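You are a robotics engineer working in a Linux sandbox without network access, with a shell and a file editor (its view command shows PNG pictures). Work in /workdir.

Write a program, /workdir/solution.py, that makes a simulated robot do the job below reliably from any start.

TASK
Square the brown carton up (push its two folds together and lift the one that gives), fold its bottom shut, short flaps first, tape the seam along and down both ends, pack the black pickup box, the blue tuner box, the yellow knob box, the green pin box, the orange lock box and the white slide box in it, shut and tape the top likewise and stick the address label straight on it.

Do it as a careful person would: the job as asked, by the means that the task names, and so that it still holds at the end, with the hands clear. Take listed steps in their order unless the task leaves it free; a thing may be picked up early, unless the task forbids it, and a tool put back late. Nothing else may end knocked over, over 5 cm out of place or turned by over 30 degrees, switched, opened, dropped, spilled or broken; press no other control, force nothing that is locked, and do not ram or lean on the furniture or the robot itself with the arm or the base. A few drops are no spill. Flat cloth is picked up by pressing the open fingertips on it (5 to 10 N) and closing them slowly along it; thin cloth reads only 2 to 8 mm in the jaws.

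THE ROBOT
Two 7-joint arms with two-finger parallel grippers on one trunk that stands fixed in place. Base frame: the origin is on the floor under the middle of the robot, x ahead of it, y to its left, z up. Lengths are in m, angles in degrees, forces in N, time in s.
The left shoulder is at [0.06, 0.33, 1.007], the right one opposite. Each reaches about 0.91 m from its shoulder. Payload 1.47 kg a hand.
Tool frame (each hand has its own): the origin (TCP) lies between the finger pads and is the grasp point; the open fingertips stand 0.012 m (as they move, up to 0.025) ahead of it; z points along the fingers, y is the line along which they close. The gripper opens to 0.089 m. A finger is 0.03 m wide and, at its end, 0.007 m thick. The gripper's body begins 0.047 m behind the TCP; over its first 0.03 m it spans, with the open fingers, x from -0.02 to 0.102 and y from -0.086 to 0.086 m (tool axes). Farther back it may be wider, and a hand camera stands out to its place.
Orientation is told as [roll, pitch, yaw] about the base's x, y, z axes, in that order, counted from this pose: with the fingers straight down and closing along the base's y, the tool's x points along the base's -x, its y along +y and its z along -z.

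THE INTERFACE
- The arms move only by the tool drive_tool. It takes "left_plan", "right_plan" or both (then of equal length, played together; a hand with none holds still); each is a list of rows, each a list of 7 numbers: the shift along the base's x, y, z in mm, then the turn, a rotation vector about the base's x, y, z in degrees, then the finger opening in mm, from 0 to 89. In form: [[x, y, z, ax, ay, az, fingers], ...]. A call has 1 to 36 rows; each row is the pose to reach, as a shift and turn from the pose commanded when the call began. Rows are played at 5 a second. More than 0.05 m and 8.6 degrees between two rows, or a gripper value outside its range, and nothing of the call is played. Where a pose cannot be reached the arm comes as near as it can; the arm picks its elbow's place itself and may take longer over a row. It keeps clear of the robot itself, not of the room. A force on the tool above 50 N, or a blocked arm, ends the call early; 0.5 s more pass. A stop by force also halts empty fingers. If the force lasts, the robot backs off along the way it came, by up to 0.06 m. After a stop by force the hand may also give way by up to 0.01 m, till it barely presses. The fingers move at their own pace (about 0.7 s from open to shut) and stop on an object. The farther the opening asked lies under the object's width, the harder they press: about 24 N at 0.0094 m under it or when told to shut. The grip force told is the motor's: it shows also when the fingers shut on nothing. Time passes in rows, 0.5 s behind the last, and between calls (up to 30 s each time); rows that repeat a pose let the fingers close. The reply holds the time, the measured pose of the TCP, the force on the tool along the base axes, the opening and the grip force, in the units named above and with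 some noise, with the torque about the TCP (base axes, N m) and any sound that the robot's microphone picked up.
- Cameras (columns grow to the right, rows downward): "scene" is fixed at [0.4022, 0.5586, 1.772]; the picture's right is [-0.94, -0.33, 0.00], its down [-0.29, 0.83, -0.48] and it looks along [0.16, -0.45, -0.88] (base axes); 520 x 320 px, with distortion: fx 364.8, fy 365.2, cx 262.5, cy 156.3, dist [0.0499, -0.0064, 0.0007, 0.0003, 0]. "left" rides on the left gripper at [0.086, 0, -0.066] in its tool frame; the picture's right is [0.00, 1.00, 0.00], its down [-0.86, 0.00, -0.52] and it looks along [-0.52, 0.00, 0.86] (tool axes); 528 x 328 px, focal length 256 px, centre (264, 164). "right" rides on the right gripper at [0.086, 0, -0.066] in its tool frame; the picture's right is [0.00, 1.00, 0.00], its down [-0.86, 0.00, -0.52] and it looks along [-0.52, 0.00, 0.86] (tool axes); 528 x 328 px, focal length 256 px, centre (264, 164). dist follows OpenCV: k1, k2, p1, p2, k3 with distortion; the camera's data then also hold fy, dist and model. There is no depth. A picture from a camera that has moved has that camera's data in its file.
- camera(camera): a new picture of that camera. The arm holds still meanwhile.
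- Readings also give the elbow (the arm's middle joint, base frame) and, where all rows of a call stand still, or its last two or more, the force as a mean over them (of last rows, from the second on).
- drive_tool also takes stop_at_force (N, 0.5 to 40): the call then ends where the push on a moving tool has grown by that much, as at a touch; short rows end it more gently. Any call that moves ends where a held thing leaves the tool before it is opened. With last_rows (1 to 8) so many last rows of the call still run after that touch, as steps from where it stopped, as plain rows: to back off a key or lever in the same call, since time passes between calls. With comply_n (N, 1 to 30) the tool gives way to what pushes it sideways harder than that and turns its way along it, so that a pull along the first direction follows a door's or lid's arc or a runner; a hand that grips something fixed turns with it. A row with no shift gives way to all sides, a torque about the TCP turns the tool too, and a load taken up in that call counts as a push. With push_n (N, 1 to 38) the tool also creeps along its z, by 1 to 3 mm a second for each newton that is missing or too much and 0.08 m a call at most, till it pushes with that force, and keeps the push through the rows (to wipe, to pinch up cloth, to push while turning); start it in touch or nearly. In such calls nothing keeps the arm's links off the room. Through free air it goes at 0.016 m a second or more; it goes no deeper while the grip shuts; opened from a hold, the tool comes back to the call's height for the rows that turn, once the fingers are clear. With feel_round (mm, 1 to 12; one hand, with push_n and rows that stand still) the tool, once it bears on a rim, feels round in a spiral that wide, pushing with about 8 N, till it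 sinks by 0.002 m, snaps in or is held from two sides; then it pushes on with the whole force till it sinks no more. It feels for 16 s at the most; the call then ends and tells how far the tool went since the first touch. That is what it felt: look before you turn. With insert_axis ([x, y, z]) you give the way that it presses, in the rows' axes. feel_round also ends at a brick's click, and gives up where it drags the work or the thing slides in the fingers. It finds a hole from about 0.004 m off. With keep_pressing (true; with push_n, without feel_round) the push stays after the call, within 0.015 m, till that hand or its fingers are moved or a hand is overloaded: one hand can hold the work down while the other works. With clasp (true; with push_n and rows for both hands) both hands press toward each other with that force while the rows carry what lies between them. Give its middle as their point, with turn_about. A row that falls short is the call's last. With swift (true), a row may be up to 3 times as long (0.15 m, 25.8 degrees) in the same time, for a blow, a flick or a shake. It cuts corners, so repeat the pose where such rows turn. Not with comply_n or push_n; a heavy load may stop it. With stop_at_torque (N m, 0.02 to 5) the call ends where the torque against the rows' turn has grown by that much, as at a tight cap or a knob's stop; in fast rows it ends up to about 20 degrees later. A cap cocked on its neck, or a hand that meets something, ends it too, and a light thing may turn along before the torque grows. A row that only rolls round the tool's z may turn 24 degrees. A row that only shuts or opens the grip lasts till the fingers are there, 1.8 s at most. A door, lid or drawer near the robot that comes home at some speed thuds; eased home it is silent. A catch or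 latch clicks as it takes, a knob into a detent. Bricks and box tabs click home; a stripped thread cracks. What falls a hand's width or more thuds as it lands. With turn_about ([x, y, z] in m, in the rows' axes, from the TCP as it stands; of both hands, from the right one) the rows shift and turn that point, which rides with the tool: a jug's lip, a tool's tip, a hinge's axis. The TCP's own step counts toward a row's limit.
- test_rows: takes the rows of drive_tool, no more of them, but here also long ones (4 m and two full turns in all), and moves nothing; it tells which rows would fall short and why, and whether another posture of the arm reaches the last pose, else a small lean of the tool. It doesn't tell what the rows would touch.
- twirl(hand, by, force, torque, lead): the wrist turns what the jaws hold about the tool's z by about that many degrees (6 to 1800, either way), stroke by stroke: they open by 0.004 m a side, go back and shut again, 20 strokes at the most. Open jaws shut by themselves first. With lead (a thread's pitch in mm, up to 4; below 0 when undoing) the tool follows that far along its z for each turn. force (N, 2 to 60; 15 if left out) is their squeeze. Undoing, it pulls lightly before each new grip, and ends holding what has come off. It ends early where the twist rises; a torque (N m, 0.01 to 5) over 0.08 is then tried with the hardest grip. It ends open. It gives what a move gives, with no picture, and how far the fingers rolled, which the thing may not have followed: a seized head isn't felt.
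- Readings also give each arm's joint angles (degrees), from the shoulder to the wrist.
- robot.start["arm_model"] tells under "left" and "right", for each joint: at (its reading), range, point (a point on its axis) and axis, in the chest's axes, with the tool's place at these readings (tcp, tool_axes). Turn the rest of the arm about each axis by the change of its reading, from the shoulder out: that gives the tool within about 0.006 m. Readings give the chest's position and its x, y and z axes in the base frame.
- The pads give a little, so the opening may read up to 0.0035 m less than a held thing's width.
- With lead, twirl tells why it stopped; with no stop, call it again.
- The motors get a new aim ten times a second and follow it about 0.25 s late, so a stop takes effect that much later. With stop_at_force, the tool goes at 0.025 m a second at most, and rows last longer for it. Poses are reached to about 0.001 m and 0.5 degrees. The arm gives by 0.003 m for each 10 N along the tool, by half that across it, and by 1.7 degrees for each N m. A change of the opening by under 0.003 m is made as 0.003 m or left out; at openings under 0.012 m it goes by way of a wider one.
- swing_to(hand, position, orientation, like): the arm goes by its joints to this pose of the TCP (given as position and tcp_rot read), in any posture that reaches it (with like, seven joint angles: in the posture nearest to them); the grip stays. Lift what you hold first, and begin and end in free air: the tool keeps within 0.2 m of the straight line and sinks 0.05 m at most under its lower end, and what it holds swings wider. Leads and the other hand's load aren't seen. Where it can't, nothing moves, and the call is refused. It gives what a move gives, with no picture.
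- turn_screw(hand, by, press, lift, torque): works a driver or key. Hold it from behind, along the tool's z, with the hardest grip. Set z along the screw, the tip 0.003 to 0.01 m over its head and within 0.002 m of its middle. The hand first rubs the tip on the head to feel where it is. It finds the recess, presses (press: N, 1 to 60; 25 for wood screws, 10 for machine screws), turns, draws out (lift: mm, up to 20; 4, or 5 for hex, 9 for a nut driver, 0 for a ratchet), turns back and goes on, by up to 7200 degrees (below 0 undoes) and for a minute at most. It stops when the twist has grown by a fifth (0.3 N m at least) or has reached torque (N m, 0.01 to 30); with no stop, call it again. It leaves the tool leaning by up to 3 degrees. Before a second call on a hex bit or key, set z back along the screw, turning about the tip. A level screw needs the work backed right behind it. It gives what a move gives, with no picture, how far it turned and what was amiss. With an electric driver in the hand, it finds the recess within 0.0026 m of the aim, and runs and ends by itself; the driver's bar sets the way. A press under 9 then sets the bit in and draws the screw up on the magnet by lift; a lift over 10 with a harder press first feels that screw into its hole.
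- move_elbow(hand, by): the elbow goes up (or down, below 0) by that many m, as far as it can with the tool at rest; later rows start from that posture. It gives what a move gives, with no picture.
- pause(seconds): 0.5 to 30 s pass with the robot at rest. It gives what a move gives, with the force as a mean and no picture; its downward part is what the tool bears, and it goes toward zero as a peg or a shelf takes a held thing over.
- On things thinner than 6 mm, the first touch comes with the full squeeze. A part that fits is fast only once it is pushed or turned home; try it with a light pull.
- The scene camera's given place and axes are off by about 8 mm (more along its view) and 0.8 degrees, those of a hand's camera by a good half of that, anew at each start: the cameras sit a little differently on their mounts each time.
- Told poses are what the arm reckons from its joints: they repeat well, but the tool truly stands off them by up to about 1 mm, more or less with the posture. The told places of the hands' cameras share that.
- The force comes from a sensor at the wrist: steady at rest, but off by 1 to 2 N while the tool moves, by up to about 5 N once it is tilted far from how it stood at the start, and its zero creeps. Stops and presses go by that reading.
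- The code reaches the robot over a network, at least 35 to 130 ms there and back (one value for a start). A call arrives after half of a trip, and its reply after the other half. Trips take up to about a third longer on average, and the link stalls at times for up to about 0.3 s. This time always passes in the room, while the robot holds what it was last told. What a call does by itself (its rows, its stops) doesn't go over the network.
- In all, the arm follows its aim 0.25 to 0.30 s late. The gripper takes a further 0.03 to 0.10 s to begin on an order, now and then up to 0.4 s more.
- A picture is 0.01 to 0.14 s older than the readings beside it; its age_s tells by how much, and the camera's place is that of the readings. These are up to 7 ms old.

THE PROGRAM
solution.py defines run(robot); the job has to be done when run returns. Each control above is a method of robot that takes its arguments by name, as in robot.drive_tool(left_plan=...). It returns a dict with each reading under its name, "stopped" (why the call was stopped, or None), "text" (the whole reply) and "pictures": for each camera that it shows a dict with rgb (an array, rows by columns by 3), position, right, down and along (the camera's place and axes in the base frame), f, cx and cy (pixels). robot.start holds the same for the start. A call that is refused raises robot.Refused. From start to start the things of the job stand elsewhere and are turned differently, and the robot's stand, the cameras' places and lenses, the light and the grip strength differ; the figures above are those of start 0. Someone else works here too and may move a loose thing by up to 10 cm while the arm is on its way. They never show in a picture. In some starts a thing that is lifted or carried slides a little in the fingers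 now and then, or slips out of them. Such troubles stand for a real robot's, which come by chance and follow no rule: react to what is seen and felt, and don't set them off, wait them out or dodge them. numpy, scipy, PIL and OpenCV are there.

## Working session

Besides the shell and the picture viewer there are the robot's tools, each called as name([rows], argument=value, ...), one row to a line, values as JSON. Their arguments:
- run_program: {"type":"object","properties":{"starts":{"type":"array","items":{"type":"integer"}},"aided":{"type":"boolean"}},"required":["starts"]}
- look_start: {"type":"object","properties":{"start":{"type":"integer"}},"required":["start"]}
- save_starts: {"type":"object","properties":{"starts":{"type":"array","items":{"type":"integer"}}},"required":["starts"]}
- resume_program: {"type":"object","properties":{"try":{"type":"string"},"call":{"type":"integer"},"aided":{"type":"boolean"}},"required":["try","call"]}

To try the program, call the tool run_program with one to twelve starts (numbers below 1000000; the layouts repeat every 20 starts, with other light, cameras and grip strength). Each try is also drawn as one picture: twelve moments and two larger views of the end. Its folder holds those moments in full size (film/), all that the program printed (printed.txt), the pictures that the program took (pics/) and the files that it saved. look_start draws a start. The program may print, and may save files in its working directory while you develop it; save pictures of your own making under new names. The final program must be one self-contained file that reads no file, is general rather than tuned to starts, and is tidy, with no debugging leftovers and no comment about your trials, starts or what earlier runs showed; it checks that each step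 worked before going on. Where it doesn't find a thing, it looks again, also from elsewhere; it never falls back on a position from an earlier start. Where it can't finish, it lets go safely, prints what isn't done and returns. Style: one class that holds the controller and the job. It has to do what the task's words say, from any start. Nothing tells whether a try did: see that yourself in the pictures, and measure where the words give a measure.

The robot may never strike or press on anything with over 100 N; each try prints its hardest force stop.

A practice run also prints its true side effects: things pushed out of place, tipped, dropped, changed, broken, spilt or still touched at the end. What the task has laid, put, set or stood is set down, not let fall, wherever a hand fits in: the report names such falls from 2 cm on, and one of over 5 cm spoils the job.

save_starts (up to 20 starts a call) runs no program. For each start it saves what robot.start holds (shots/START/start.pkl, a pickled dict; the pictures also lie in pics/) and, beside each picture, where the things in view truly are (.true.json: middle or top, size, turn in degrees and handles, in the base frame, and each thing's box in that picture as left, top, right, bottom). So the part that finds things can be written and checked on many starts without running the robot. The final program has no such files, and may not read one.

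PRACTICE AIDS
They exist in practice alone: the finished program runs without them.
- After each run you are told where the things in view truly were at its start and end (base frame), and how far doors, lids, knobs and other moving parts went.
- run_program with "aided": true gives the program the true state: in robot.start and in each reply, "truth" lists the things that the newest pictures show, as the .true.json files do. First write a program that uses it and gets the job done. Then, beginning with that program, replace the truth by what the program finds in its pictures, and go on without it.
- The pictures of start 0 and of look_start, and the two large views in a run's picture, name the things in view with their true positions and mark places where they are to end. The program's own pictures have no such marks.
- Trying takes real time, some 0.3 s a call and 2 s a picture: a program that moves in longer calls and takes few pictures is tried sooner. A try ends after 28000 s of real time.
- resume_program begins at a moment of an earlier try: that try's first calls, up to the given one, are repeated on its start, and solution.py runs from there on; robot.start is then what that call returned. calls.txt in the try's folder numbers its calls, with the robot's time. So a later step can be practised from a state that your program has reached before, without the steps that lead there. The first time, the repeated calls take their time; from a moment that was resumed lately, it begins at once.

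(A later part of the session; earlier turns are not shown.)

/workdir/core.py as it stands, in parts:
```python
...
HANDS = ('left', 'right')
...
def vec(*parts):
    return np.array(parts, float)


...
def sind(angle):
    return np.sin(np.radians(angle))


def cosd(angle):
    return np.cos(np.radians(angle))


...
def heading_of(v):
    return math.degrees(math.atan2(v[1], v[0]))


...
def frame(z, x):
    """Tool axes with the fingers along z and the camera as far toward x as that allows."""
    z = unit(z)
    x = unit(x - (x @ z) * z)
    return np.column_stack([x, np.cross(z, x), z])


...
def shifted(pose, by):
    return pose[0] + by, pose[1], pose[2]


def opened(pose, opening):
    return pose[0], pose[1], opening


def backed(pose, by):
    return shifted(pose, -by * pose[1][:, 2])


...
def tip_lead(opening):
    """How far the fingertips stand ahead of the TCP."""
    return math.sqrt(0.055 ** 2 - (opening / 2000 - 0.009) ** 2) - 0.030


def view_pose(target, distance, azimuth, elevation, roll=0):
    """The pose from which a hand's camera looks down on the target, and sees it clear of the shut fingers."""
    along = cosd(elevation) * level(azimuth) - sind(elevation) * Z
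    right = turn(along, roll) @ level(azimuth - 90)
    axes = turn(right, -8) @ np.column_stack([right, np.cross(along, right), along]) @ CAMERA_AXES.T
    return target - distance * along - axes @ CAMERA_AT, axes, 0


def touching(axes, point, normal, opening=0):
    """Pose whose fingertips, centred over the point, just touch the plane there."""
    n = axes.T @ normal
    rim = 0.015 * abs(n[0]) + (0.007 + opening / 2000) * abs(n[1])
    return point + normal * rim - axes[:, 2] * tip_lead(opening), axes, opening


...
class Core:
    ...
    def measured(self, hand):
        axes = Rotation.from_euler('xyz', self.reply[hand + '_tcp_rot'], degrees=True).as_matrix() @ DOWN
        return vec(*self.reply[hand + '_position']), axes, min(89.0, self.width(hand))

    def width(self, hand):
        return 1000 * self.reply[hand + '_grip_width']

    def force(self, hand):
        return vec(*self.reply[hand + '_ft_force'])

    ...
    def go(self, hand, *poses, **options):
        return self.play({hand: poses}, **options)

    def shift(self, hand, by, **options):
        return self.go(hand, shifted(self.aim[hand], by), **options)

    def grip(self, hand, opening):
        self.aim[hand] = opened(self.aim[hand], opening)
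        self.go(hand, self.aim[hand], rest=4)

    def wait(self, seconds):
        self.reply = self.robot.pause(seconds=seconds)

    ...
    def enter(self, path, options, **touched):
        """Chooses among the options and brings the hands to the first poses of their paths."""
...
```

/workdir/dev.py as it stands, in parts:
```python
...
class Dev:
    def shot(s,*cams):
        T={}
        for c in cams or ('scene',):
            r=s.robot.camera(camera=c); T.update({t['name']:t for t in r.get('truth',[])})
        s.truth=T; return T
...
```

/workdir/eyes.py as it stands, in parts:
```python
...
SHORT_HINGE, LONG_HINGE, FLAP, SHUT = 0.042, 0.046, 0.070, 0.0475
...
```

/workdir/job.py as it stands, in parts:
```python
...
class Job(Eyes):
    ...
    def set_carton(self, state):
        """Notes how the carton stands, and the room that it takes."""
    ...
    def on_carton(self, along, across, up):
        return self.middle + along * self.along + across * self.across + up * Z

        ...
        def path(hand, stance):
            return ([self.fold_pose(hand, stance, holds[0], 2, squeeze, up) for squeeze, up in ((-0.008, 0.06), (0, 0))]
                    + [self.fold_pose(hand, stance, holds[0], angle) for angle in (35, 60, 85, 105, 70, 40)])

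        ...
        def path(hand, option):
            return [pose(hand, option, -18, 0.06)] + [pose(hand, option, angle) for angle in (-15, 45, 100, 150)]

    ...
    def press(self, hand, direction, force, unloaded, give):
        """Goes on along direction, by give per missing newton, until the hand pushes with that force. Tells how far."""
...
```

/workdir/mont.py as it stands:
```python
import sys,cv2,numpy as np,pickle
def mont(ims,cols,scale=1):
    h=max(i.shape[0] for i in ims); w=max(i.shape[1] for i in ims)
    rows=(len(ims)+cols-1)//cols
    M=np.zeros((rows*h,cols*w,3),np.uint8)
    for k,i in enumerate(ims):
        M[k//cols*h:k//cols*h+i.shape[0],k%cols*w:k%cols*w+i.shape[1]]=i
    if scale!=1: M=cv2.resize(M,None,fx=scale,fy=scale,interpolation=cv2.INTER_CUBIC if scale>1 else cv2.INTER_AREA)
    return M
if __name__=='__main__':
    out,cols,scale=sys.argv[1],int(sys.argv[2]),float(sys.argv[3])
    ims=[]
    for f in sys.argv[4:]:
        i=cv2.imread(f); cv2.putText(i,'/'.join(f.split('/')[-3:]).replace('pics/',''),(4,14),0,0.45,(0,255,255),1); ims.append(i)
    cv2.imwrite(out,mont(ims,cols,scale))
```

resume_program(try="runs/072_start0", call=802, aided=true)

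```text
start 0: the program ran to its end; ended at 1321 s after 125 calls; force stops 0; side effects: sh label is still touched; picture: runs/083_start0/film.png
truly, at the start (base frame, m): brown carton middle [0.517, -0.08, 0.852], turned -62.0 degrees; black pickup box middle [0.469, 0.255, 0.866], turned -174.0 degrees; brown carton inside top [0.482, -0.099, 0.923], turned -62.0 degrees; blue tuner box middle [0.467, 0.383, 0.865], turned -179.0 degrees; yellow knob box middle [0.62, 0.334, 0.863], turned 26.0 degrees; green pin box middle [0.602, 0.229, 0.861], turned -17.0 degrees; orange lock box middle [0.621, 0.158, 0.863], turned -105.0 degrees; white slide box middle [0.532, 0.122, 0.865], turned 39.0 degrees; address label middle [0.72, 0.039, 0.932], turned -90.0 degrees; brown carton left bottom flap middle [0.432, -0.086, 0.858], turned to 0.0 degrees (shut 90.0, open 0.0); brown carton front bottom flap middle [0.445, -0.119, 0.852], turned to 0.0 degrees (shut 90.0, open 0.0); brown carton left wall middle [0.5, -0.049, 0.858], turned to 2.0 degrees (shut 90.0, open 0.0); brown carton back bottom flap middle [0.511, -0.242, 0.861], turned to 0.0 degrees (shut 90.0, open 0.0); brown carton left top flap middle [0.568, -0.013, 0.858], turned to 0.0 degrees (shut 90.0, open 0.0); brown carton back wall middle [0.583, -0.204, 0.861], turned to 178.0 degrees (shut 90.0, open 0.0); brown carton front top flap middle [0.588, -0.042, 0.852], turned to 0.0 degrees (shut 90.0, open 0.0)
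truly, at the end (base frame, m): brown carton middle [0.601, -0.116, 0.9], turned -64.0 degrees; address label middle [0.502, -0.185, 1.061], turned 46.0 degrees; brown carton left top flap middle [0.504, -0.084, 0.94], turned to 89.8 degrees (shut 90.0, open 0.0); brown carton back top flap middle [0.503, -0.164, 0.944], turned to 90.1 degrees (shut 90.0, open 0.0); brown carton left wall middle [0.489, -0.052, 0.899], turned to 89.8 degrees (shut 90.0, open 0.0); brown carton right top flap middle [0.567, -0.212, 0.94], turned to 89.8 degrees (shut 90.0, open 0.0); brown carton front top flap middle [0.568, -0.132, 0.945], turned to 90.1 degrees (shut 90.0, open 0.0); brown carton back wall middle [0.472, -0.18, 0.897], turned to 90.2 degrees (shut 90.0, open 0.0); brown carton right wall middle [0.583, -0.244, 0.899], turned to 89.8 degrees (shut 90.0, open 0.0); red tape gun middle [0.6, -0.424, 0.879], turned 10.0 degrees; label feeder middle [0.773, 0.039, 0.893], turned -90.0 degrees
truly, parts that move: brown carton left bottom flap turns from 90 (shut) to 0 (open) degrees: 0 at the start, 0 to 0 on the way, 0 at the end; brown carton front bottom flap turns from 90 (shut) to 0 (open) degrees: 0 at the start, 0 to 0 on the way, 0 at the end; brown carton left wall turns from 90 (shut) to 0 (open) degrees: 2 at the start, 2 to 89.8 on the way, 89.8 at the end; brown carton back bottom flap turns from 90 (shut) to 0 (open) degrees: 0 at the start, 0 to 0 on the way, 0 at the end; brown carton left top flap turns from 90 (shut) to 0 (open) degrees: 0 at the start, 0 to 89.9 on the way, 89.8 at the end; brown carton back wall turns from 90 (shut) to 0 (open) degrees: 178 at the start, 90.2 to 178 on the way, 90.2 at the end; brown carton front top flap turns from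 90 (shut) to 0 (open) degrees: 0 at the start, 0 to 90.2 on the way, 90.1 at the end; brown carton back top flap turns from 90 (shut) to 0 (open) degrees: 90.2 at the start, 90.1 to 90.2 on the way, 90.1 at the end
   stick_label: [(0, 0, 1)] cost 0.7 L 0.1 R 0.6 gap 275
[-0.   2.9] w0.3 [0.8 4.5] w0.3 [0.1 4.1] w0.3 [-0.1  4.3] w0.3 [0.7 4.3] w0.3 lifted [0.686, 0.039, 1.012] yaw -90.0 tilt 17 [1.003, 1.02] [[-0.2, 0.0, 0.0], [0.9, 0.1, 0.3]] [0.0, 0.3]
   stick_label: [0, (50, 1)] cost 2.4 L 0.7 R 0.9 gap 23
hover [0.504, -0.151, 1.016] yaw 26.0 tilt 52 [0.992, 1.04] [[-0.8, 0.5, 0.8], [0.4, 0.9, 0.2]] [0.0, 0.3]
edge [0.503, -0.149, 0.967] yaw 26.0 tilt 46 [0.945, 0.989] [[-0.8, 0.3, 0.9], [0.7, 0.7, 0.5]] [0.0, 0.3]
laid [0.507, -0.156, 0.956] yaw 26.0 tilt 13 [0.945, 0.967] [[-0.9, 0.4, 0.8], [0.2, 0.8, 0.3]] [0.0, 0.3]
pinned [0.507, -0.156, 0.956] yaw 26.0 tilt 15 [0.945, 0.967] [[-2.0, 1.6, 6.3], [0.6, 0.8, 0.2]] [0.0, 0.3]
opened [0.507, -0.158, 0.955] yaw 28.0 tilt 9 [0.945, 0.965] [[-1.9, 1.5, 6.4], [0.5, 0.9, 0.4]] [0.0, 8.0]
backed [0.515, -0.175, 0.965] yaw 31.0 tilt 38 [0.945, 0.984] [[-1.9, 1.3, 6.1], [0.1, 0.5, 0.4]] [0.0, 8.0]
away [0.54, -0.227, 1.019] yaw 28.0 tilt 58 [0.992, 1.047] [[-2.0, 2.2, 6.4], [0.5, 0.8, 0.3]] [0.0, 8.0]
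pressed 0.02 [0.54, -0.227, 1.019] yaw 28.0 tilt 58 [0.992, 1.047] [[-2.6, 1.8, 6.0], [0.5, 0.9, 0.4]] [0.0, 8.0]
pressed 0 [0.54, -0.227, 1.019] yaw 28.0 tilt 58 [0.992, 1.047] [[-1.7, 1.5, 6.1], [0.6, 1.0, 0.3]] [0.0, 8.0]
pressed -0.02 [0.54, -0.227, 1.019] yaw 28.0 tilt 58 [0.992, 1.047] [[-1.4, 1.3, 5.9], [0.5, 1.0, 0.3]] [0.0, 8.0]
done [0.54, -0.227, 1.019] yaw 28.0 tilt 58 [0.992, 1.047] [[-1.0, 0.1, 0.7], [0.6, 0.6, 0.4]] [0.0, 8.0]
   look: [(25, 50, -90), (25, 50, 180)] cost 0.9 L 0.5 R 0.4 gap 70
```

```bash
cd /workdir && ls runs/083_start0/pics | tail -40 | tr '\n' ' '; grep -n "camera" runs/083_start0/calls.txt | tail -42 | head -24
```

```text
948_left.json 948_left.png 949_right.json 949_right.png 951_scene.json 951_scene.png 952_left.json 952_left.png 953_right.json 953_right.png 960_scene.json 960_scene.png 961_left.json 961_left.png 962_right.json 962_right.png 969_scene.json 969_scene.png 970_left.json 970_left.png 971_right.json 971_right.png 978_scene.json 978_scene.png 979_left.json 979_left.png 980_right.json 980_right.png 982_scene.json 982_scene.png 983_left.json 983_left.png 984_right.json 984_right.png 990_left.json 990_left.png 991_right.json 991_right.png 992_scene.json 992_scene.png 800:800 1183.5 s camera
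801:801 1183.6 s camera
802:802 1183.6 s camera
841:841 1241.0 s camera
842:842 1241.1 s camera
843:843 1241.1 s camera
859:859 1265.0 s camera
860:860 1265.0 s camera
861:861 1265.1 s camera
863:863 1266.7 s camera
864:864 1266.8 s camera
865:865 1266.8 s camera
867:867 1269.3 s camera
868:868 1269.4 s camera
869:869 1269.4 s camera
874:874 1274.9 s camera
875:875 1275.0 s camera
876:876 1275.0 s camera
878:878 1276.7 s camera
879:879 1276.8 s camera
880:880 1276.8 s camera
882:882 1279.3 s camera
883:883 1279.3 s camera
884:884 1279.4 s camera
```

```bash
cd /workdir && P=runs/083_start0/pics; python mont.py v/m.png 3 0.8 $P/864_left.png $P/868_left.png $P/875_left.png $P/865_right.png $P/869_right.png $P/876_right.png $P/875_left.png $P/879_left.png $P/883_left.png $P/876_right.png $P/880_right.png $P/884_right.png
```

```text
[ WARN:0@0.009] global loadsave.cpp:275 findDecoder imread_('runs/083_start0/pics/864_left.png'): can't open/read file: check file path/integrity
[ WARN:0@0.009] global loadsave.cpp:275 findDecoder imread_('runs/083_start0/pics/868_left.png'): can't open/read file: check file path/integrity
[ WARN:0@0.009] global loadsave.cpp:275 findDecoder imread_('runs/083_start0/pics/875_left.png'): can't open/read file: check file path/integrity
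[ WARN:0@0.009] global loadsave.cpp:275 findDecoder imread_('runs/083_start0/pics/865_right.png'): can't open/read file: check file path/integrity
[ WARN:0@0.009] global loadsave.cpp:275 findDecoder imread_('runs/083_start0/pics/869_right.png'): can't open/read file: check file path/integrity
[ WARN:0@0.009] global loadsave.cpp:275 findDecoder imread_('runs/083_start0/pics/876_right.png'): can't open/read file: check file path/integrity
[ WARN:0@0.009] global loadsave.cpp:275 findDecoder imread_('runs/083_start0/pics/875_left.png'): can't open/read file: check file path/integrity
[ WARN:0@0.009] global loadsave.cpp:275 findDecoder imread_('runs/083_start0/pics/879_left.png'): can't open/read file: check file path/integrity
[ WARN:0@0.009] global loadsave.cpp:275 findDecoder imread_('runs/083_start0/pics/883_left.png'): can't open/read file: check file path/integrity
[ WARN:0@0.009] global loadsave.cpp:275 findDecoder imread_('runs/083_start0/pics/876_right.png'): can't open/read file: check file path/integrity
[ WARN:0@0.009] global loadsave.cpp:275 findDecoder imread_('runs/083_start0/pics/880_right.png'): can't open/read file: check file path/integrity
[ WARN:0@0.009] global loadsave.cpp:275 findDecoder imread_('runs/083_start0/pics/884_right.png'): can't open/read file: check file path/integrity
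Traceback (most recent call last):
  File "/workdir/mont.py", line 15, in <module>
    cv2.imwrite(out,mont(ims,cols,scale))
                    ~~~~^^^^^^^^^^^^^^^^
  File "/workdir/mont.py", line 3, in mont
    h=max(i.shape[0] for i in ims); w=max(i.shape[1] for i in ims)
  File "/workdir/mont.py", line 3, in <genexpr>
    h=max(i.shape[0] for i in ims); w=max(i.shape[1] for i in ims)
          ^^^^^^^
AttributeError: 'NoneType' object has no attribute 'shape'
```

View /workdir/v/m.png

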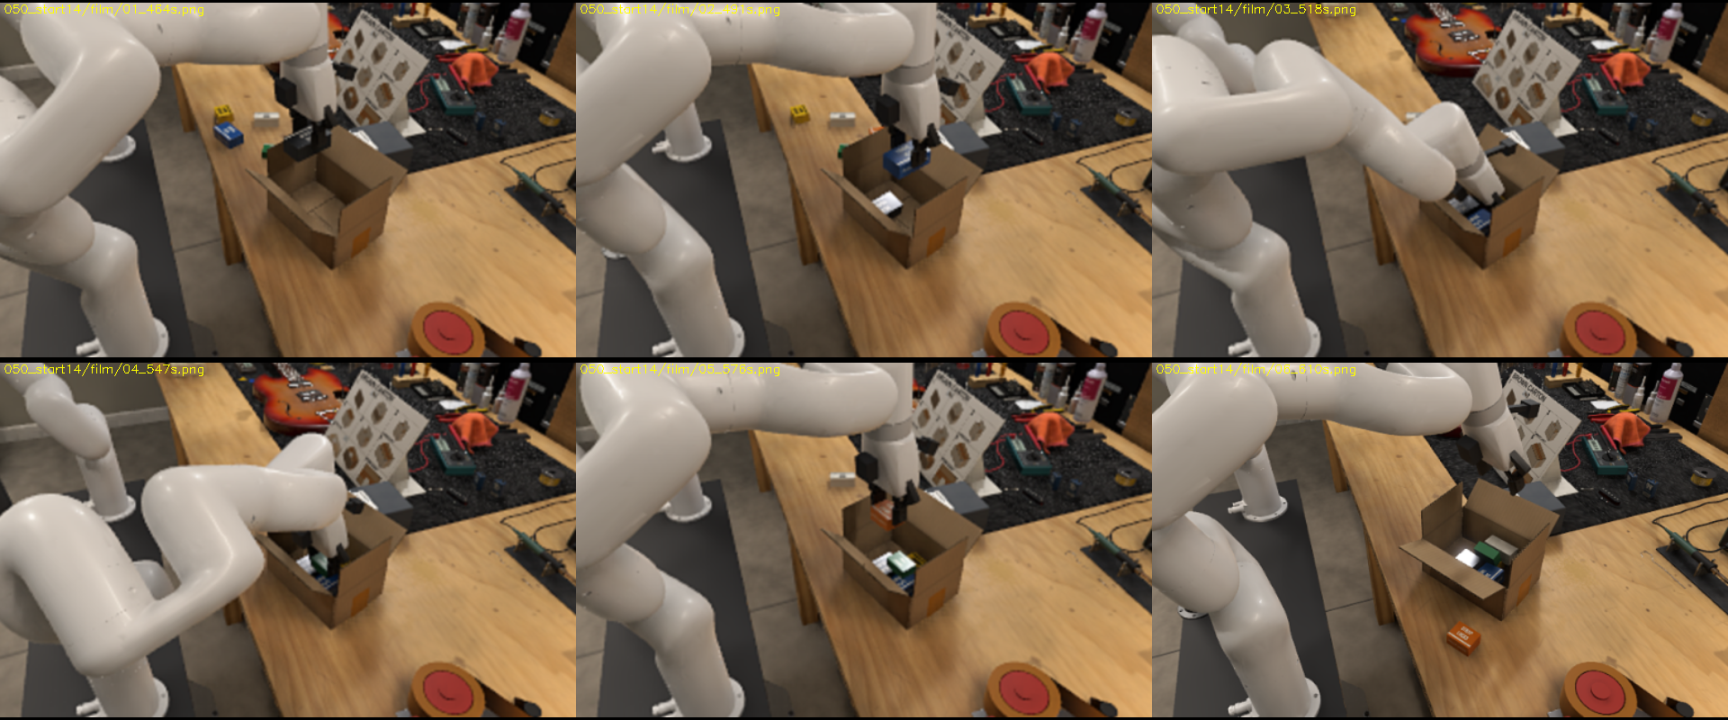

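```bash
cd /workdir && P=runs/083_start0/pics; ls $P/*png | sed 's/.*\///' | tr '\n' ' '; L=($(ls $P/*_left.png)); R=($(ls $P/*_right.png)); echo ${#L[@]}; python mont.py v/m.png 3 0.8 ${L[@]: -11:6} ${R[@]: -11:6}
```

```text
867_scene.png 906_scene.png 907_left.png 908_right.png 924_scene.png 925_left.png 926_right.png 928_scene.png 929_left.png 930_right.png 932_scene.png 933_left.png 934_right.png 939_scene.png 940_left.png 941_right.png 943_scene.png 944_left.png 945_right.png 947_scene.png 948_left.png 949_right.png 951_scene.png 952_left.png 953_right.png 960_scene.png 961_left.png 962_right.png 969_scene.png 970_left.png 971_right.png 978_scene.png 979_left.png 980_right.png 982_scene.png 983_left.png 984_right.png 990_left.png 991_right.png 992_scene.png 13
```

View /workdir/v/m.png

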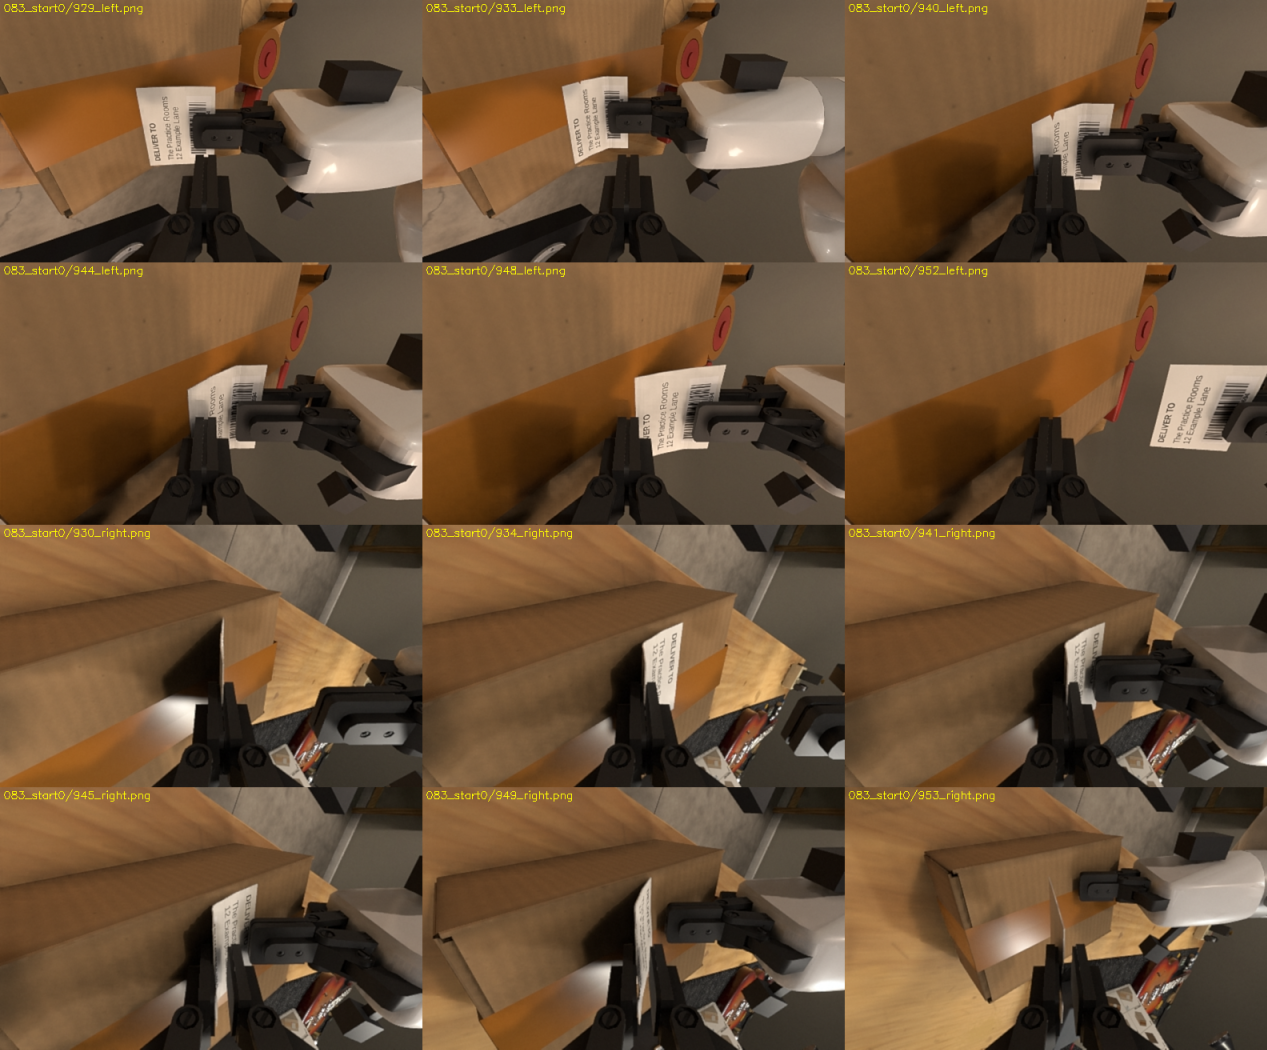

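```bash
cd /workdir && cat > solution.py <<'E'
import sys,os; sys.path.insert(0,'/workdir')
from job import *
from dev import Dev,Aided
class J(Aided,Dev,Job):
    def debug(s,tag,*cams):
        T=s.shot(*(cams or ('left',))); t=T.get('address label',{})
        d=vec(*t['centre'])-s.spot if t else vec(0,0,0)
        print(tag,(1000*vec(d@s.toward,d@s.across,d[2])).round(),'yaw',t.get('yaw'),'tilt',t.get('tilt'),t.get('foot_top_z'),[s.force(h).round(1).tolist() for h in HANDS],[round(s.width(h),1) for h in HANDS], [l for l in s.reply['text'].split('\n') if 'heard' in l])
        return t
def run(robot):
    s=J(robot); s.lying,s.taped=False,True; s.set_carton([.536,-.148,-64,90,90,90,90,90])
    hand,other='right','left'; s.aim[hand]=opened(s.aim[hand],0); s.aim[other]=opened(s.aim[other],0)
    s.toward=toward=-s.along; s.spot=spot=s.on_carton(0,-.03,SHUT); option=(50,1)
    def finger(option, along, across=0.0, up=0.0):
        tilt, camera = option
        return touching(frame(-sind(tilt) * toward - cosd(tilt) * Z, camera * s.across), spot + (along-.007*cosd(tilt)) * toward + across * s.across + up * Z, Z)
    print(s.debug('laid'))
    s.go(other, finger(option, 0.019, up=0.014), step=0.015, rest=2); s.debug('over')
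    unloaded = s.force(other)
    s.go(other, finger(option, 0.019, up=0.002), step=0.003,rest=1); s.debug('touch')
    s.press(other, -Z, 8, unloaded, 0.0005); s.wait(2); s.debug('pinned','left','right')
    s.grip(hand,8); s.debug('opened','left','right')
    for k in range(6):
        s.go(hand, backed(s.aim[hand], 0.005), step=0.003,rest=1); s.debug(f'backed {k}')
    s.go(hand, backed(s.aim[hand], 0.06)); s.debug('away','left','right')
    s.shift(other,.06*Z,step=.01); s.debug('up','left','right')
E
```

```text
(no output)
```

resume_program(try="runs/083_start0", call=866, aided=true)

```text
start 0: the program ran to its end; ended at 1290 s after 31 calls; force stops 0; side effects: none; picture: runs/084_start0/film.png
truly, at the start (base frame, m): brown carton middle [0.517, -0.08, 0.852], turned -62.0 degrees; black pickup box middle [0.469, 0.255, 0.866], turned -174.0 degrees; brown carton inside top [0.482, -0.099, 0.923], turned -62.0 degrees; blue tuner box middle [0.467, 0.383, 0.865], turned -179.0 degrees; yellow knob box middle [0.62, 0.334, 0.863], turned 26.0 degrees; green pin box middle [0.602, 0.229, 0.861], turned -17.0 degrees; orange lock box middle [0.621, 0.158, 0.863], turned -105.0 degrees; white slide box middle [0.532, 0.122, 0.865], turned 39.0 degrees; address label middle [0.72, 0.039, 0.932], turned -90.0 degrees; brown carton left bottom flap middle [0.432, -0.086, 0.858], turned to 0.0 degrees (shut 90.0, open 0.0); brown carton front bottom flap middle [0.445, -0.119, 0.852], turned to 0.0 degrees (shut 90.0, open 0.0); brown carton left wall middle [0.5, -0.049, 0.858], turned to 2.0 degrees (shut 90.0, open 0.0); brown carton back bottom flap middle [0.511, -0.242, 0.861], turned to 0.0 degrees (shut 90.0, open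 0.0); brown carton left top flap middle [0.568, -0.013, 0.858], turned to 0.0 degrees (shut 90.0, open 0.0); brown carton back wall middle [0.583, -0.204, 0.861], turned to 178.0 degrees (shut 90.0, open 0.0); brown carton front top flap middle [0.588, -0.042, 0.852], turned to 0.0 degrees (shut 90.0, open 0.0)
truly, at the end (base frame, m): brown carton middle [0.601, -0.116, 0.9], turned -64.0 degrees; address label middle [0.509, -0.16, 0.949], turned 26.0 degrees; brown carton back top flap middle [0.503, -0.164, 0.943], turned to 90.2 degrees (shut 90.0, open 0.0); brown carton left top flap middle [0.504, -0.084, 0.94], turned to 89.9 degrees (shut 90.0, open 0.0); brown carton right top flap middle [0.567, -0.212, 0.94], turned to 89.9 degrees (shut 90.0, open 0.0); brown carton front top flap middle [0.568, -0.132, 0.945], turned to 90.1 degrees (shut 90.0, open 0.0); brown carton back wall middle [0.472, -0.18, 0.897], turned to 90.2 degrees (shut 90.0, open 0.0); brown carton left wall middle [0.489, -0.052, 0.899], turned to 89.8 degrees (shut 90.0, open 0.0); brown carton right wall middle [0.583, -0.244, 0.899], turned to 89.8 degrees (shut 90.0, open 0.0); brown carton right bottom flap middle [0.568, -0.211, 0.857], turned to 89.6 degrees (shut 90.0, open 0.0); red tape gun middle [0.6, -0.424, 0.879], turned 10.0 degrees; label feeder middle [0.773, 0.039, 0.893], turned -90.0 degrees
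truly, parts that move: brown carton left bottom flap turns from 90 (shut) to 0 (open) degrees: 0 at the start, 0 to 0 on the way, 0 at the end; brown carton front bottom flap turns from 90 (shut) to 0 (open) degrees: 0 at the start, 0 to 0 on the way, 0 at the end; brown carton left wall turns from 90 (shut) to 0 (open) degrees: 2 at the start, 2 to 89.8 on the way, 89.8 at the end; brown carton back bottom flap turns from 90 (shut) to 0 (open) degrees: 0 at the start, 0 to 0 on the way, 0 at the end; brown carton left top flap turns from 90 (shut) to 0 (open) degrees: 0 at the start, 0 to 89.9 on the way, 89.9 at the end; brown carton back wall turns from 90 (shut) to 0 (open) degrees: 178 at the start, 90.2 to 178 on the way, 90.2 at the end; brown carton front top flap turns from 90 (shut) to 0 (open) degrees: 0 at the start, 0 to 90.2 on the way, 90.1 at the end; brown carton back top flap turns from 90 (shut) to 0 (open) degrees: 90.2 at the start, 90.1 to 90.2 on the way, 90.2 at the end
laid [ 6.  0. 11.] yaw 26.0 tilt 13 [0.945, 0.967] [[-0.9, 0.4, 0.8], [0.2, 0.8, 0.3]] [0.0, 0.3] []
{'name': 'address label', 'centre': [0.507, -0.156, 0.956], 'size': [0.076, 0.06, 0.0], 'yaw': 26.0, 'tilt': 13, 'foot_top_z': [0.945, 0.967]}
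over [ 6.  0. 11.] yaw 26.0 tilt 14 [0.945, 0.967] [[-0.7, 0.0, 0.9], [0.4, 0.8, 0.2]] [0.0, 0.3] []
touch [ 6.  0. 11.] yaw 26.0 tilt 14 [0.945, 0.967] [[-0.8, -0.1, 0.6], [0.3, 0.8, 0.3]] [0.0, 0.3] []
pinned [ 6.  0. 11.] yaw 26.0 tilt 16 [0.945, 0.967] [[-2.8, 2.3, 8.3], [1.1, 0.2, 0.7]] [0.0, 0.3] []
opened [ 5. -0.  9.] yaw 26.0 tilt 3 [0.945, 0.963] [[-2.3, 1.6, 7.8], [0.7, 0.7, 0.5]] [0.0, 8.0] []
backed 0 [ 5. -0.  9.] yaw 26.0 tilt 1 [0.945, 0.963] [[-2.1, 1.4, 7.8], [0.4, 0.9, 0.3]] [0.0, 8.0] []
backed 1 [6. 0. 9.] yaw 26.0 tilt 1 [0.945, 0.963] [[-2.2, 1.4, 7.7], [0.6, 0.8, 0.3]] [0.0, 8.0] []
backed 2 [1. 0. 4.] yaw 26.0 tilt 1 [0.945, 0.954] [[-2.1, 1.4, 7.7], [0.5, 0.7, 0.4]] [0.0, 8.0] []
backed 3 [1. 0. 4.] yaw 26.0 tilt 1 [0.945, 0.954] [[-2.0, 1.3, 7.6], [0.3, 0.9, 0.4]] [0.0, 8.0] []
backed 4 [1. 0. 4.] yaw 26.0 tilt 1 [0.945, 0.954] [[-1.9, 1.3, 7.8], [0.5, 0.8, 0.2]] [0.0, 8.0] []
backed 5 [1. 0. 4.] yaw 26.0 tilt 1 [0.945, 0.954] [[-1.8, 1.3, 7.8], [0.3, 0.9, 0.1]] [0.0, 8.0] []
away [1. 0. 4.] yaw 26.0 tilt 1 [0.945, 0.954] [[-2.3, 1.7, 7.8], [0.4, 0.9, -0.1]] [0.0, 8.0] []
up [1. 0. 4.] yaw 26.0 tilt 1 [0.945, 0.953] [[-0.8, 0.1, 0.9], [0.5, 0.7, 0.4]] [0.0, 8.0] []
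```

```bash
cd /workdir && P=runs/084_start0/pics; L=($(ls $P/*_left.png)); R=($(ls $P/*_right.png)); echo ${#L[@]} ${#R[@]}; python mont.py v/m.png 3 0.8 ${L[3]} ${L[4]} ${L[6]} ${L[7]} ${L[-1]} ${R[-1]}
```

```text
13 4
```

View /workdir/v/m.png

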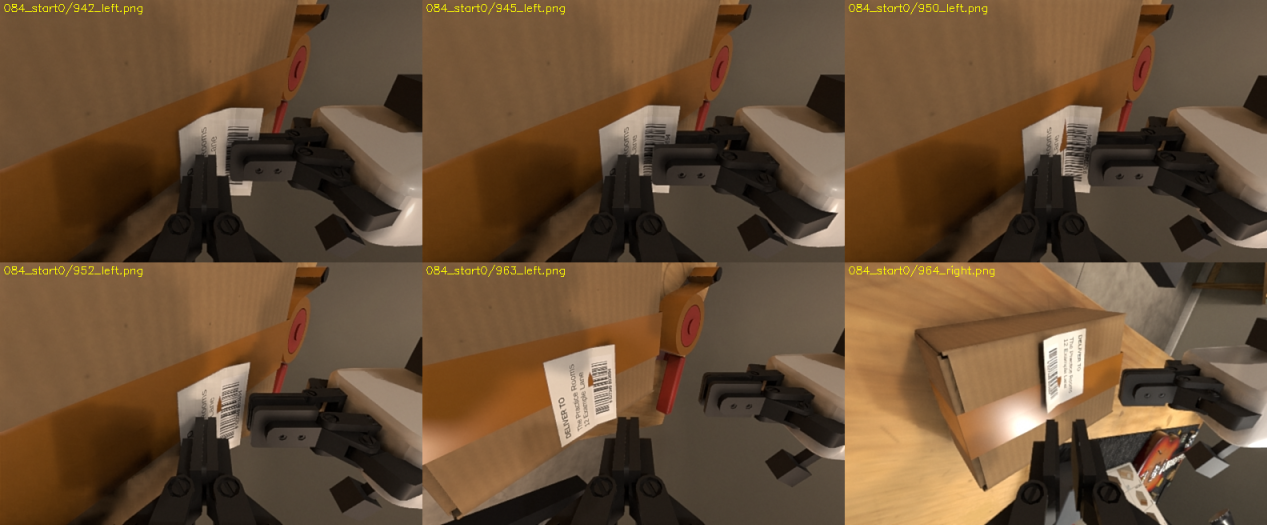

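```bash
cd /workdir && python - <<'E'
s=open('solution.py').read()
a=s.index("    print(s.debug('laid'))")
s=s[:a]+'''    s.go(other, finger(option, 0.019, up=0.014), step=0.015, rest=2)
    unloaded = s.force(other)
    s.go(other, finger(option, 0.019, up=0.002), step=0.003,rest=1)
    s.press(other, -Z, 8, unloaded, 0.0005); s.wait(2); s.debug('pinned')
    s.grip(hand,8)
    s.go(hand, backed(s.aim[hand], 0.025), step=0.003,rest=1)
    s.go(hand, backed(s.aim[hand], 0.06)); s.debug('away')
    for along in (0.002, -0.018, 0.021):
        for across in (0, -0.022, 0.022):
            s.go(other, shifted(s.aim[other], 0.014 * Z), finger(option, along, across, 0.012), finger(option, along, across), step=0.006)
            s.press(other, -Z, 8, unloaded, 0.0005); s.wait(1)
        s.debug(f'pressed {along}')
    s.shift(other,.06*Z,step=.01); s.debug('up','left','right')
    s.go(other, finger(option, 0.01, 0, 0.012), finger(option, 0.01, 0), step=0.006); s.press(other, -Z, 2, unloaded, 0.0005)
    for k in range(3):
        s.shift(other,.006*s.across,step=.002); s.debug('drag')
    s.shift(other,.06*Z,step=.01); s.debug('up','left','right')
'''
open('solution.py','w').write(s)
E
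```

```text
(no output)
```

resume_program(try="runs/083_start0", call=866, aided=true)

```text
start 0: the program crashed; ended at 1351 s after 59 calls; force stops 0; side effects: sh label is still touched; picture: runs/085_start0/film.png
truly, at the start (base frame, m): brown carton middle [0.517, -0.08, 0.852], turned -62.0 degrees; black pickup box middle [0.469, 0.255, 0.866], turned -174.0 degrees; brown carton inside top [0.482, -0.099, 0.923], turned -62.0 degrees; blue tuner box middle [0.467, 0.383, 0.865], turned -179.0 degrees; yellow knob box middle [0.62, 0.334, 0.863], turned 26.0 degrees; green pin box middle [0.602, 0.229, 0.861], turned -17.0 degrees; orange lock box middle [0.621, 0.158, 0.863], turned -105.0 degrees; white slide box middle [0.532, 0.122, 0.865], turned 39.0 degrees; address label middle [0.72, 0.039, 0.932], turned -90.0 degrees; brown carton left bottom flap middle [0.432, -0.086, 0.858], turned to 0.0 degrees (shut 90.0, open 0.0); brown carton front bottom flap middle [0.445, -0.119, 0.852], turned to 0.0 degrees (shut 90.0, open 0.0); brown carton left wall middle [0.5, -0.049, 0.858], turned to 2.0 degrees (shut 90.0, open 0.0); brown carton back bottom flap middle [0.511, -0.242, 0.861], turned to 0.0 degrees (shut 90.0, open 0.0); brown carton left top flap middle [0.568, -0.013, 0.858], turned to 0.0 degrees (shut 90.0, open 0.0); brown carton back wall middle [0.583, -0.204, 0.861], turned to 178.0 degrees (shut 90.0, open 0.0); brown carton front top flap middle [0.588, -0.042, 0.852], turned to 0.0 degrees (shut 90.0, open 0.0)
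truly, at the end (base frame, m): brown carton middle [0.601, -0.116, 0.9], turned -64.0 degrees; address label middle [0.509, -0.16, 0.949], turned 26.0 degrees; brown carton back top flap middle [0.504, -0.164, 0.943], turned to 90.1 degrees (shut 90.0, open 0.0); brown carton left top flap middle [0.504, -0.084, 0.94], turned to 89.8 degrees (shut 90.0, open 0.0); brown carton front top flap middle [0.568, -0.132, 0.945], turned to 90.0 degrees (shut 90.0, open 0.0); brown carton back wall middle [0.472, -0.18, 0.897], turned to 90.2 degrees (shut 90.0, open 0.0); brown carton right top flap middle [0.567, -0.212, 0.94], turned to 89.8 degrees (shut 90.0, open 0.0); brown carton left wall middle [0.489, -0.052, 0.898], turned to 89.8 degrees (shut 90.0, open 0.0); brown carton right wall middle [0.584, -0.244, 0.898], turned to 89.8 degrees (shut 90.0, open 0.0); brown carton right bottom flap middle [0.568, -0.211, 0.856], turned to 89.6 degrees (shut 90.0, open 0.0); red tape gun middle [0.6, -0.424, 0.879], turned 10.0 degrees; label feeder middle [0.773, 0.039, 0.893], turned -90.0 degrees
truly, parts that move: brown carton left bottom flap turns from 90 (shut) to 0 (open) degrees: 0 at the start, 0 to 0 on the way, 0 at the end; brown carton front bottom flap turns from 90 (shut) to 0 (open) degrees: 0 at the start, 0 to 0 on the way, 0 at the end; brown carton left wall turns from 90 (shut) to 0 (open) degrees: 2 at the start, 2 to 89.8 on the way, 89.8 at the end; brown carton back bottom flap turns from 90 (shut) to 0 (open) degrees: 0 at the start, 0 to 0 on the way, 0 at the end; brown carton left top flap turns from 90 (shut) to 0 (open) degrees: 0 at the start, 0 to 89.9 on the way, 89.8 at the end; brown carton back wall turns from 90 (shut) to 0 (open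) degrees: 178 at the start, 90.2 to 178 on the way, 90.2 at the end; brown carton front top flap turns from 90 (shut) to 0 (open) degrees: 0 at the start, 0 to 90.2 on the way, 90 at the end; brown carton back top flap turns from 90 (shut) to 0 (open) degrees: 90.2 at the start, 90.1 to 90.2 on the way, 90.1 at the end
pinned [ 6.  0. 11.] yaw 26.0 tilt 16 [0.945, 0.967] [[-2.8, 2.4, 8.3], [0.9, 0.4, 0.6]] [0.0, 0.3] []
away [1. 0. 4.] yaw 26.0 tilt 1 [0.945, 0.953] [[-2.3, 1.5, 8.0], [0.3, 0.9, 0.3]] [0.0, 8.0] []
pressed 0.002 [1. 0. 4.] yaw 26.0 tilt 1 [0.945, 0.953] [[-2.3, 2.5, 9.1], [0.2, 0.8, 0.3]] [0.0, 8.0] []
pressed -0.018 [1. 1. 3.] yaw 26.0 tilt 0 [0.945, 0.951] [[-3.0, 1.7, 8.6], [0.3, 0.8, 0.1]] [0.0, 8.0] []
pressed 0.021 [1. 0. 4.] yaw 26.0 tilt 1 [0.945, 0.953] [[-3.0, 1.7, 7.7], [0.4, 0.8, 0.3]] [0.0, 8.0] []
up [1. 0. 4.] yaw 26.0 tilt 1 [0.945, 0.953] [[-1.1, -0.3, 1.0], [0.4, 0.8, 0.1]] [0.0, 8.0] []
Traceback (most recent call last):
  File "solution.py", line 30, in run
    s.go(other, finger(option, 0.01, 0, 0.012), finger(option, 0.01, 0), step=0.006); s.press(other, -Z, 2, unloaded, 0.0005)
                                                                                      ~~~~~~~^^^^^^^^^^^^^^^^^^^^^^^^^^^^^^^^
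  File "/workdir/job.py", line 295, in press
    raise RuntimeError('the hand finds nothing to press on')
RuntimeError: the hand finds nothing to press on
```

```bash
cd /workdir && P=runs/085_start0/pics; L=($(ls $P/*_left.png)); R=($(ls $P/*_right.png)); echo ${#L[@]} ${#R[@]}; python mont.py v/m.png 3 1.0 ${L[@]:1:5} ${R[-1]}
```

```text
6 1
```

View /workdir/v/m.png

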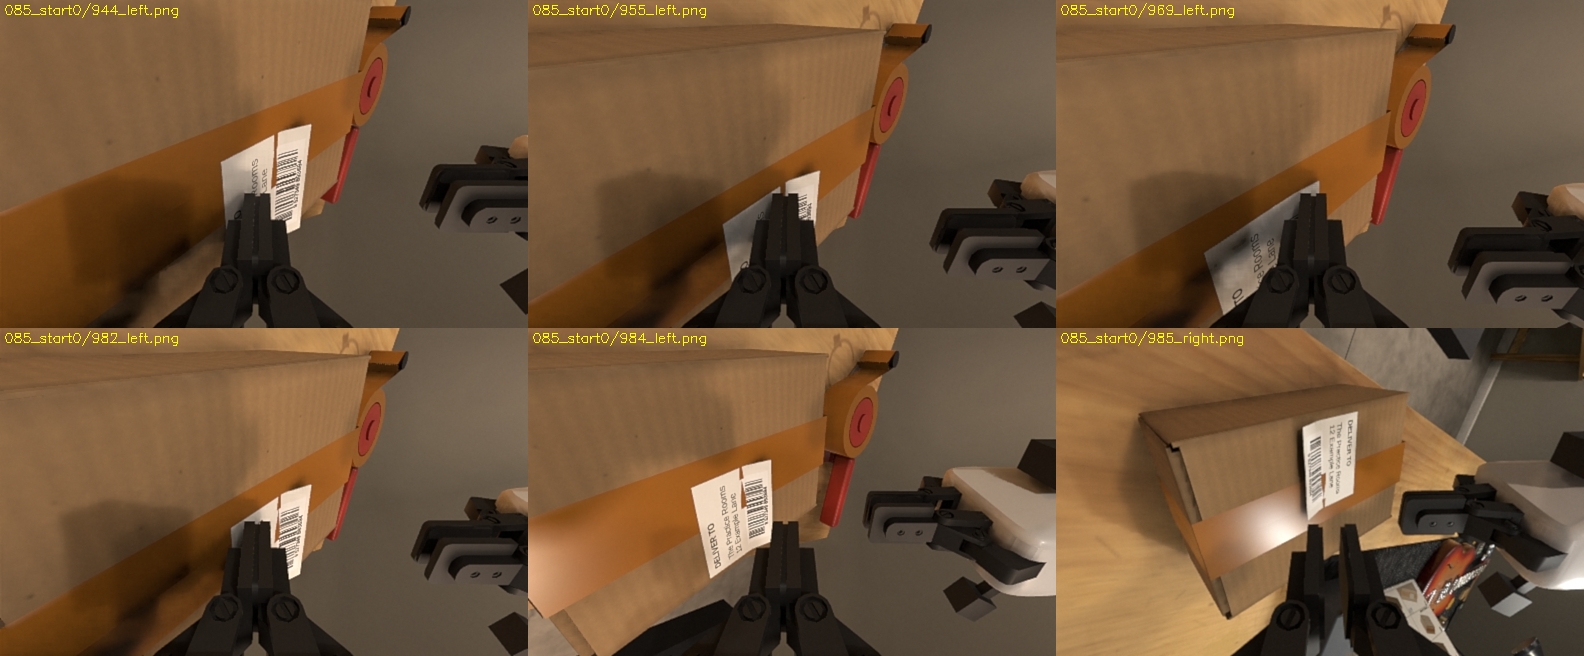

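```bash
cd /workdir && python - <<'E'
s=open('solution.py').read()
a=s.index("    for along in (0.002, -0.018")
s=s[:a]+'''    s.go(hand,opened(s.aim[hand],0)); s.busy.add(other)
    s.enter(lambda h,o:[view_pose(spot-.02*toward,.17,heading_of(s.across)+o[0],o[1],o[2])],{hand:[(a,e,r) for a in (0,20,40) for e in (12,20) for r in (0,180,90,-90)]},carton=0,flaps=0)
    s.debug('start','right')
    for along in (0.01,0,-.006,-.012,-.018,-.024,-.028,-.034):
        s.go(other, shifted(finger(option, along),-.004*Z), step=0.003)
        s.press(other, -Z, 8, unloaded, 0.0005); s.wait(1)
        p,R,_=s.measured(other); tip=p+R[:,2]*tip_lead(0)-spot
        s.debug(f'rub {along} tip {1000*tip@toward:.0f} {1000*tip[2]:.0f}','right')
    s.shift(other,.06*Z,step=.01); s.debug('up','right')
'''
open('solution.py','w').write(s)
E
```

```text
(no output)
```

resume_program(try="runs/083_start0", call=866, aided=true)

```text
start 0: the program ran to its end; ended at 1323 s after 49 calls; force stops 0; side effects: none; picture: runs/086_start0/film.png
truly, at the start (base frame, m): brown carton middle [0.517, -0.08, 0.852], turned -62.0 degrees; black pickup box middle [0.469, 0.255, 0.866], turned -174.0 degrees; brown carton inside top [0.482, -0.099, 0.923], turned -62.0 degrees; blue tuner box middle [0.467, 0.383, 0.865], turned -179.0 degrees; yellow knob box middle [0.62, 0.334, 0.863], turned 26.0 degrees; green pin box middle [0.602, 0.229, 0.861], turned -17.0 degrees; orange lock box middle [0.621, 0.158, 0.863], turned -105.0 degrees; white slide box middle [0.532, 0.122, 0.865], turned 39.0 degrees; address label middle [0.72, 0.039, 0.932], turned -90.0 degrees; brown carton left bottom flap middle [0.432, -0.086, 0.858], turned to 0.0 degrees (shut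 90.0, open 0.0); brown carton front bottom flap middle [0.445, -0.119, 0.852], turned to 0.0 degrees (shut 90.0, open 0.0); brown carton left wall middle [0.5, -0.049, 0.858], turned to 2.0 degrees (shut 90.0, open 0.0); brown carton back bottom flap middle [0.511, -0.242, 0.861], turned to 0.0 degrees (shut 90.0, open 0.0); brown carton left top flap middle [0.568, -0.013, 0.858], turned to 0.0 degrees (shut 90.0, open 0.0); brown carton back wall middle [0.583, -0.204, 0.861], turned to 178.0 degrees (shut 90.0, open 0.0); brown carton front top flap middle [0.588, -0.042, 0.852], turned to 0.0 degrees (shut 90.0, open 0.0)
truly, at the end (base frame, m): brown carton middle [0.606, -0.127, 0.899], turned -63.0 degrees; address label middle [0.515, -0.172, 0.947], turned 26.0 degrees; brown carton back top flap middle [0.509, -0.176, 0.943], turned to 90.3 degrees (shut 90.0, open 0.0); brown carton back wall middle [0.478, -0.192, 0.897], turned to 90.3 degrees (shut 90.0, open 0.0); brown carton front top flap middle [0.574, -0.143, 0.945], turned to 90.0 degrees (shut 90.0, open 0.0); brown carton left top flap middle [0.51, -0.096, 0.94], turned to 90.0 degrees (shut 90.0, open 0.0); brown carton right wall middle [0.59, -0.255, 0.898], turned to 89.7 degrees (shut 90.0, open 0.0); brown carton back bottom flap middle [0.511, -0.176, 0.852], turned to 89.2 degrees (shut 90.0, open 0.0); brown carton left wall middle [0.494, -0.064, 0.898], turned to 89.7 degrees (shut 90.0, open 0.0); red tape gun middle [0.6, -0.424, 0.879], turned 10.0 degrees; label feeder middle [0.773, 0.039, 0.893], turned -90.0 degrees
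truly, parts that move: brown carton left bottom flap turns from 90 (shut) to 0 (open) degrees: 0 at the start, 0 to 0 on the way, 0 at the end; brown carton front bottom flap turns from 90 (shut) to 0 (open) degrees: 0 at the start, 0 to 0 on the way, 0 at the end; brown carton left wall turns from 90 (shut) to 0 (open) degrees: 2 at the start, 2 to 89.8 on the way, 89.7 at the end; brown carton back bottom flap turns from 90 (shut) to 0 (open) degrees: 0 at the start, 0 to 89.2 on the way, 89.2 at the end; brown carton left top flap turns from 90 (shut) to 0 (open) degrees: 0 at the start, 0 to 90 on the way, 90 at the end; brown carton back wall turns from 90 (shut) to 0 (open) degrees: 178 at the start, 90.2 to 178 on the way, 90.3 at the end; brown carton front top flap turns from 90 (shut) to 0 (open) degrees: 0 at the start, 0 to 90.2 on the way, 90 at the end; brown carton back top flap turns from 90 (shut) to 0 (open) degrees: 90.2 at the start, 90.1 to 90.3 on the way, 90.3 at the end
pinned [ 6.  0. 11.] yaw 26.0 tilt 16 [0.945, 0.967] [[-2.8, 2.6, 8.3], [0.9, 0.2, 0.6]] [0.0, 0.3] []
away [1. 0. 4.] yaw 26.0 tilt 1 [0.945, 0.953] [[-2.3, 1.6, 7.6], [0.4, 0.8, 0.3]] [0.0, 8.0] []
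   run: [(0, 12, -90)] cost 0.9 L 0.0 R 0.9 gap 87
start [1. 0. 4.] yaw 26.0 tilt 1 [0.945, 0.953] [[-2.0, 1.2, 7.8], [0.6, 0.3, 0.0]] [0.0, 0.0] []
rub 0.01 tip 6 6 [1. 0. 4.] yaw 26.0 tilt 1 [0.945, 0.953] [[-2.6, 4.3, 8.8], [0.6, 0.2, 0.0]] [0.0, 0.0] []
rub 0 tip -4 6 [1. 0. 4.] yaw 26.0 tilt 1 [0.945, 0.953] [[-3.0, 4.0, 8.6], [0.5, 0.2, 0.0]] [0.0, 0.0] []
rub -0.006 tip -9 6 [-4.  0.  4.] yaw 26.0 tilt 1 [0.945, 0.953] [[-3.8, 4.4, 8.5], [0.4, 0.3, 0.0]] [0.0, 0.0] []
rub -0.012 tip -16 6 [-10.   1.   4.] yaw 26.0 tilt 1 [0.945, 0.953] [[-2.8, 4.2, 9.0], [0.6, 0.1, -0.1]] [0.0, 0.0] []
rub -0.018 tip -22 6 [-10.   1.   4.] yaw 26.0 tilt 1 [0.945, 0.953] [[-2.5, 3.2, 8.6], [0.7, 0.2, -0.3]] [0.0, 0.0] []
rub -0.024 tip -28 6 [-10.   1.   4.] yaw 26.0 tilt 1 [0.945, 0.953] [[-2.5, 3.7, 7.9], [0.7, 0.3, -0.1]] [0.0, 0.0] []
rub -0.028 tip -32 6 [-11.   0.   2.] yaw 26.0 tilt 1 [0.945, 0.949] [[-2.7, 3.7, 7.7], [0.7, 0.2, -0.3]] [0.0, 0.0] []
rub -0.034 tip -38 6 [-12.   1.   2.] yaw 26.0 tilt 1 [0.945, 0.948] [[-3.4, 4.5, 8.8], [0.7, 0.3, -0.1]] [0.0, 0.0] []
up [-12.   1.   2.] yaw 26.0 tilt 1 [0.945, 0.948] [[-1.1, 0.1, 0.6], [0.6, 0.4, -0.2]] [0.0, 0.0] []
```

```bash
cd /workdir && P=runs/086_start0/pics; R=($(ls $P/*_right.png)); echo ${#R[@]}; python mont.py v/m.png 3 1.0 ${R[@]:1:9}
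```

```text
10
```

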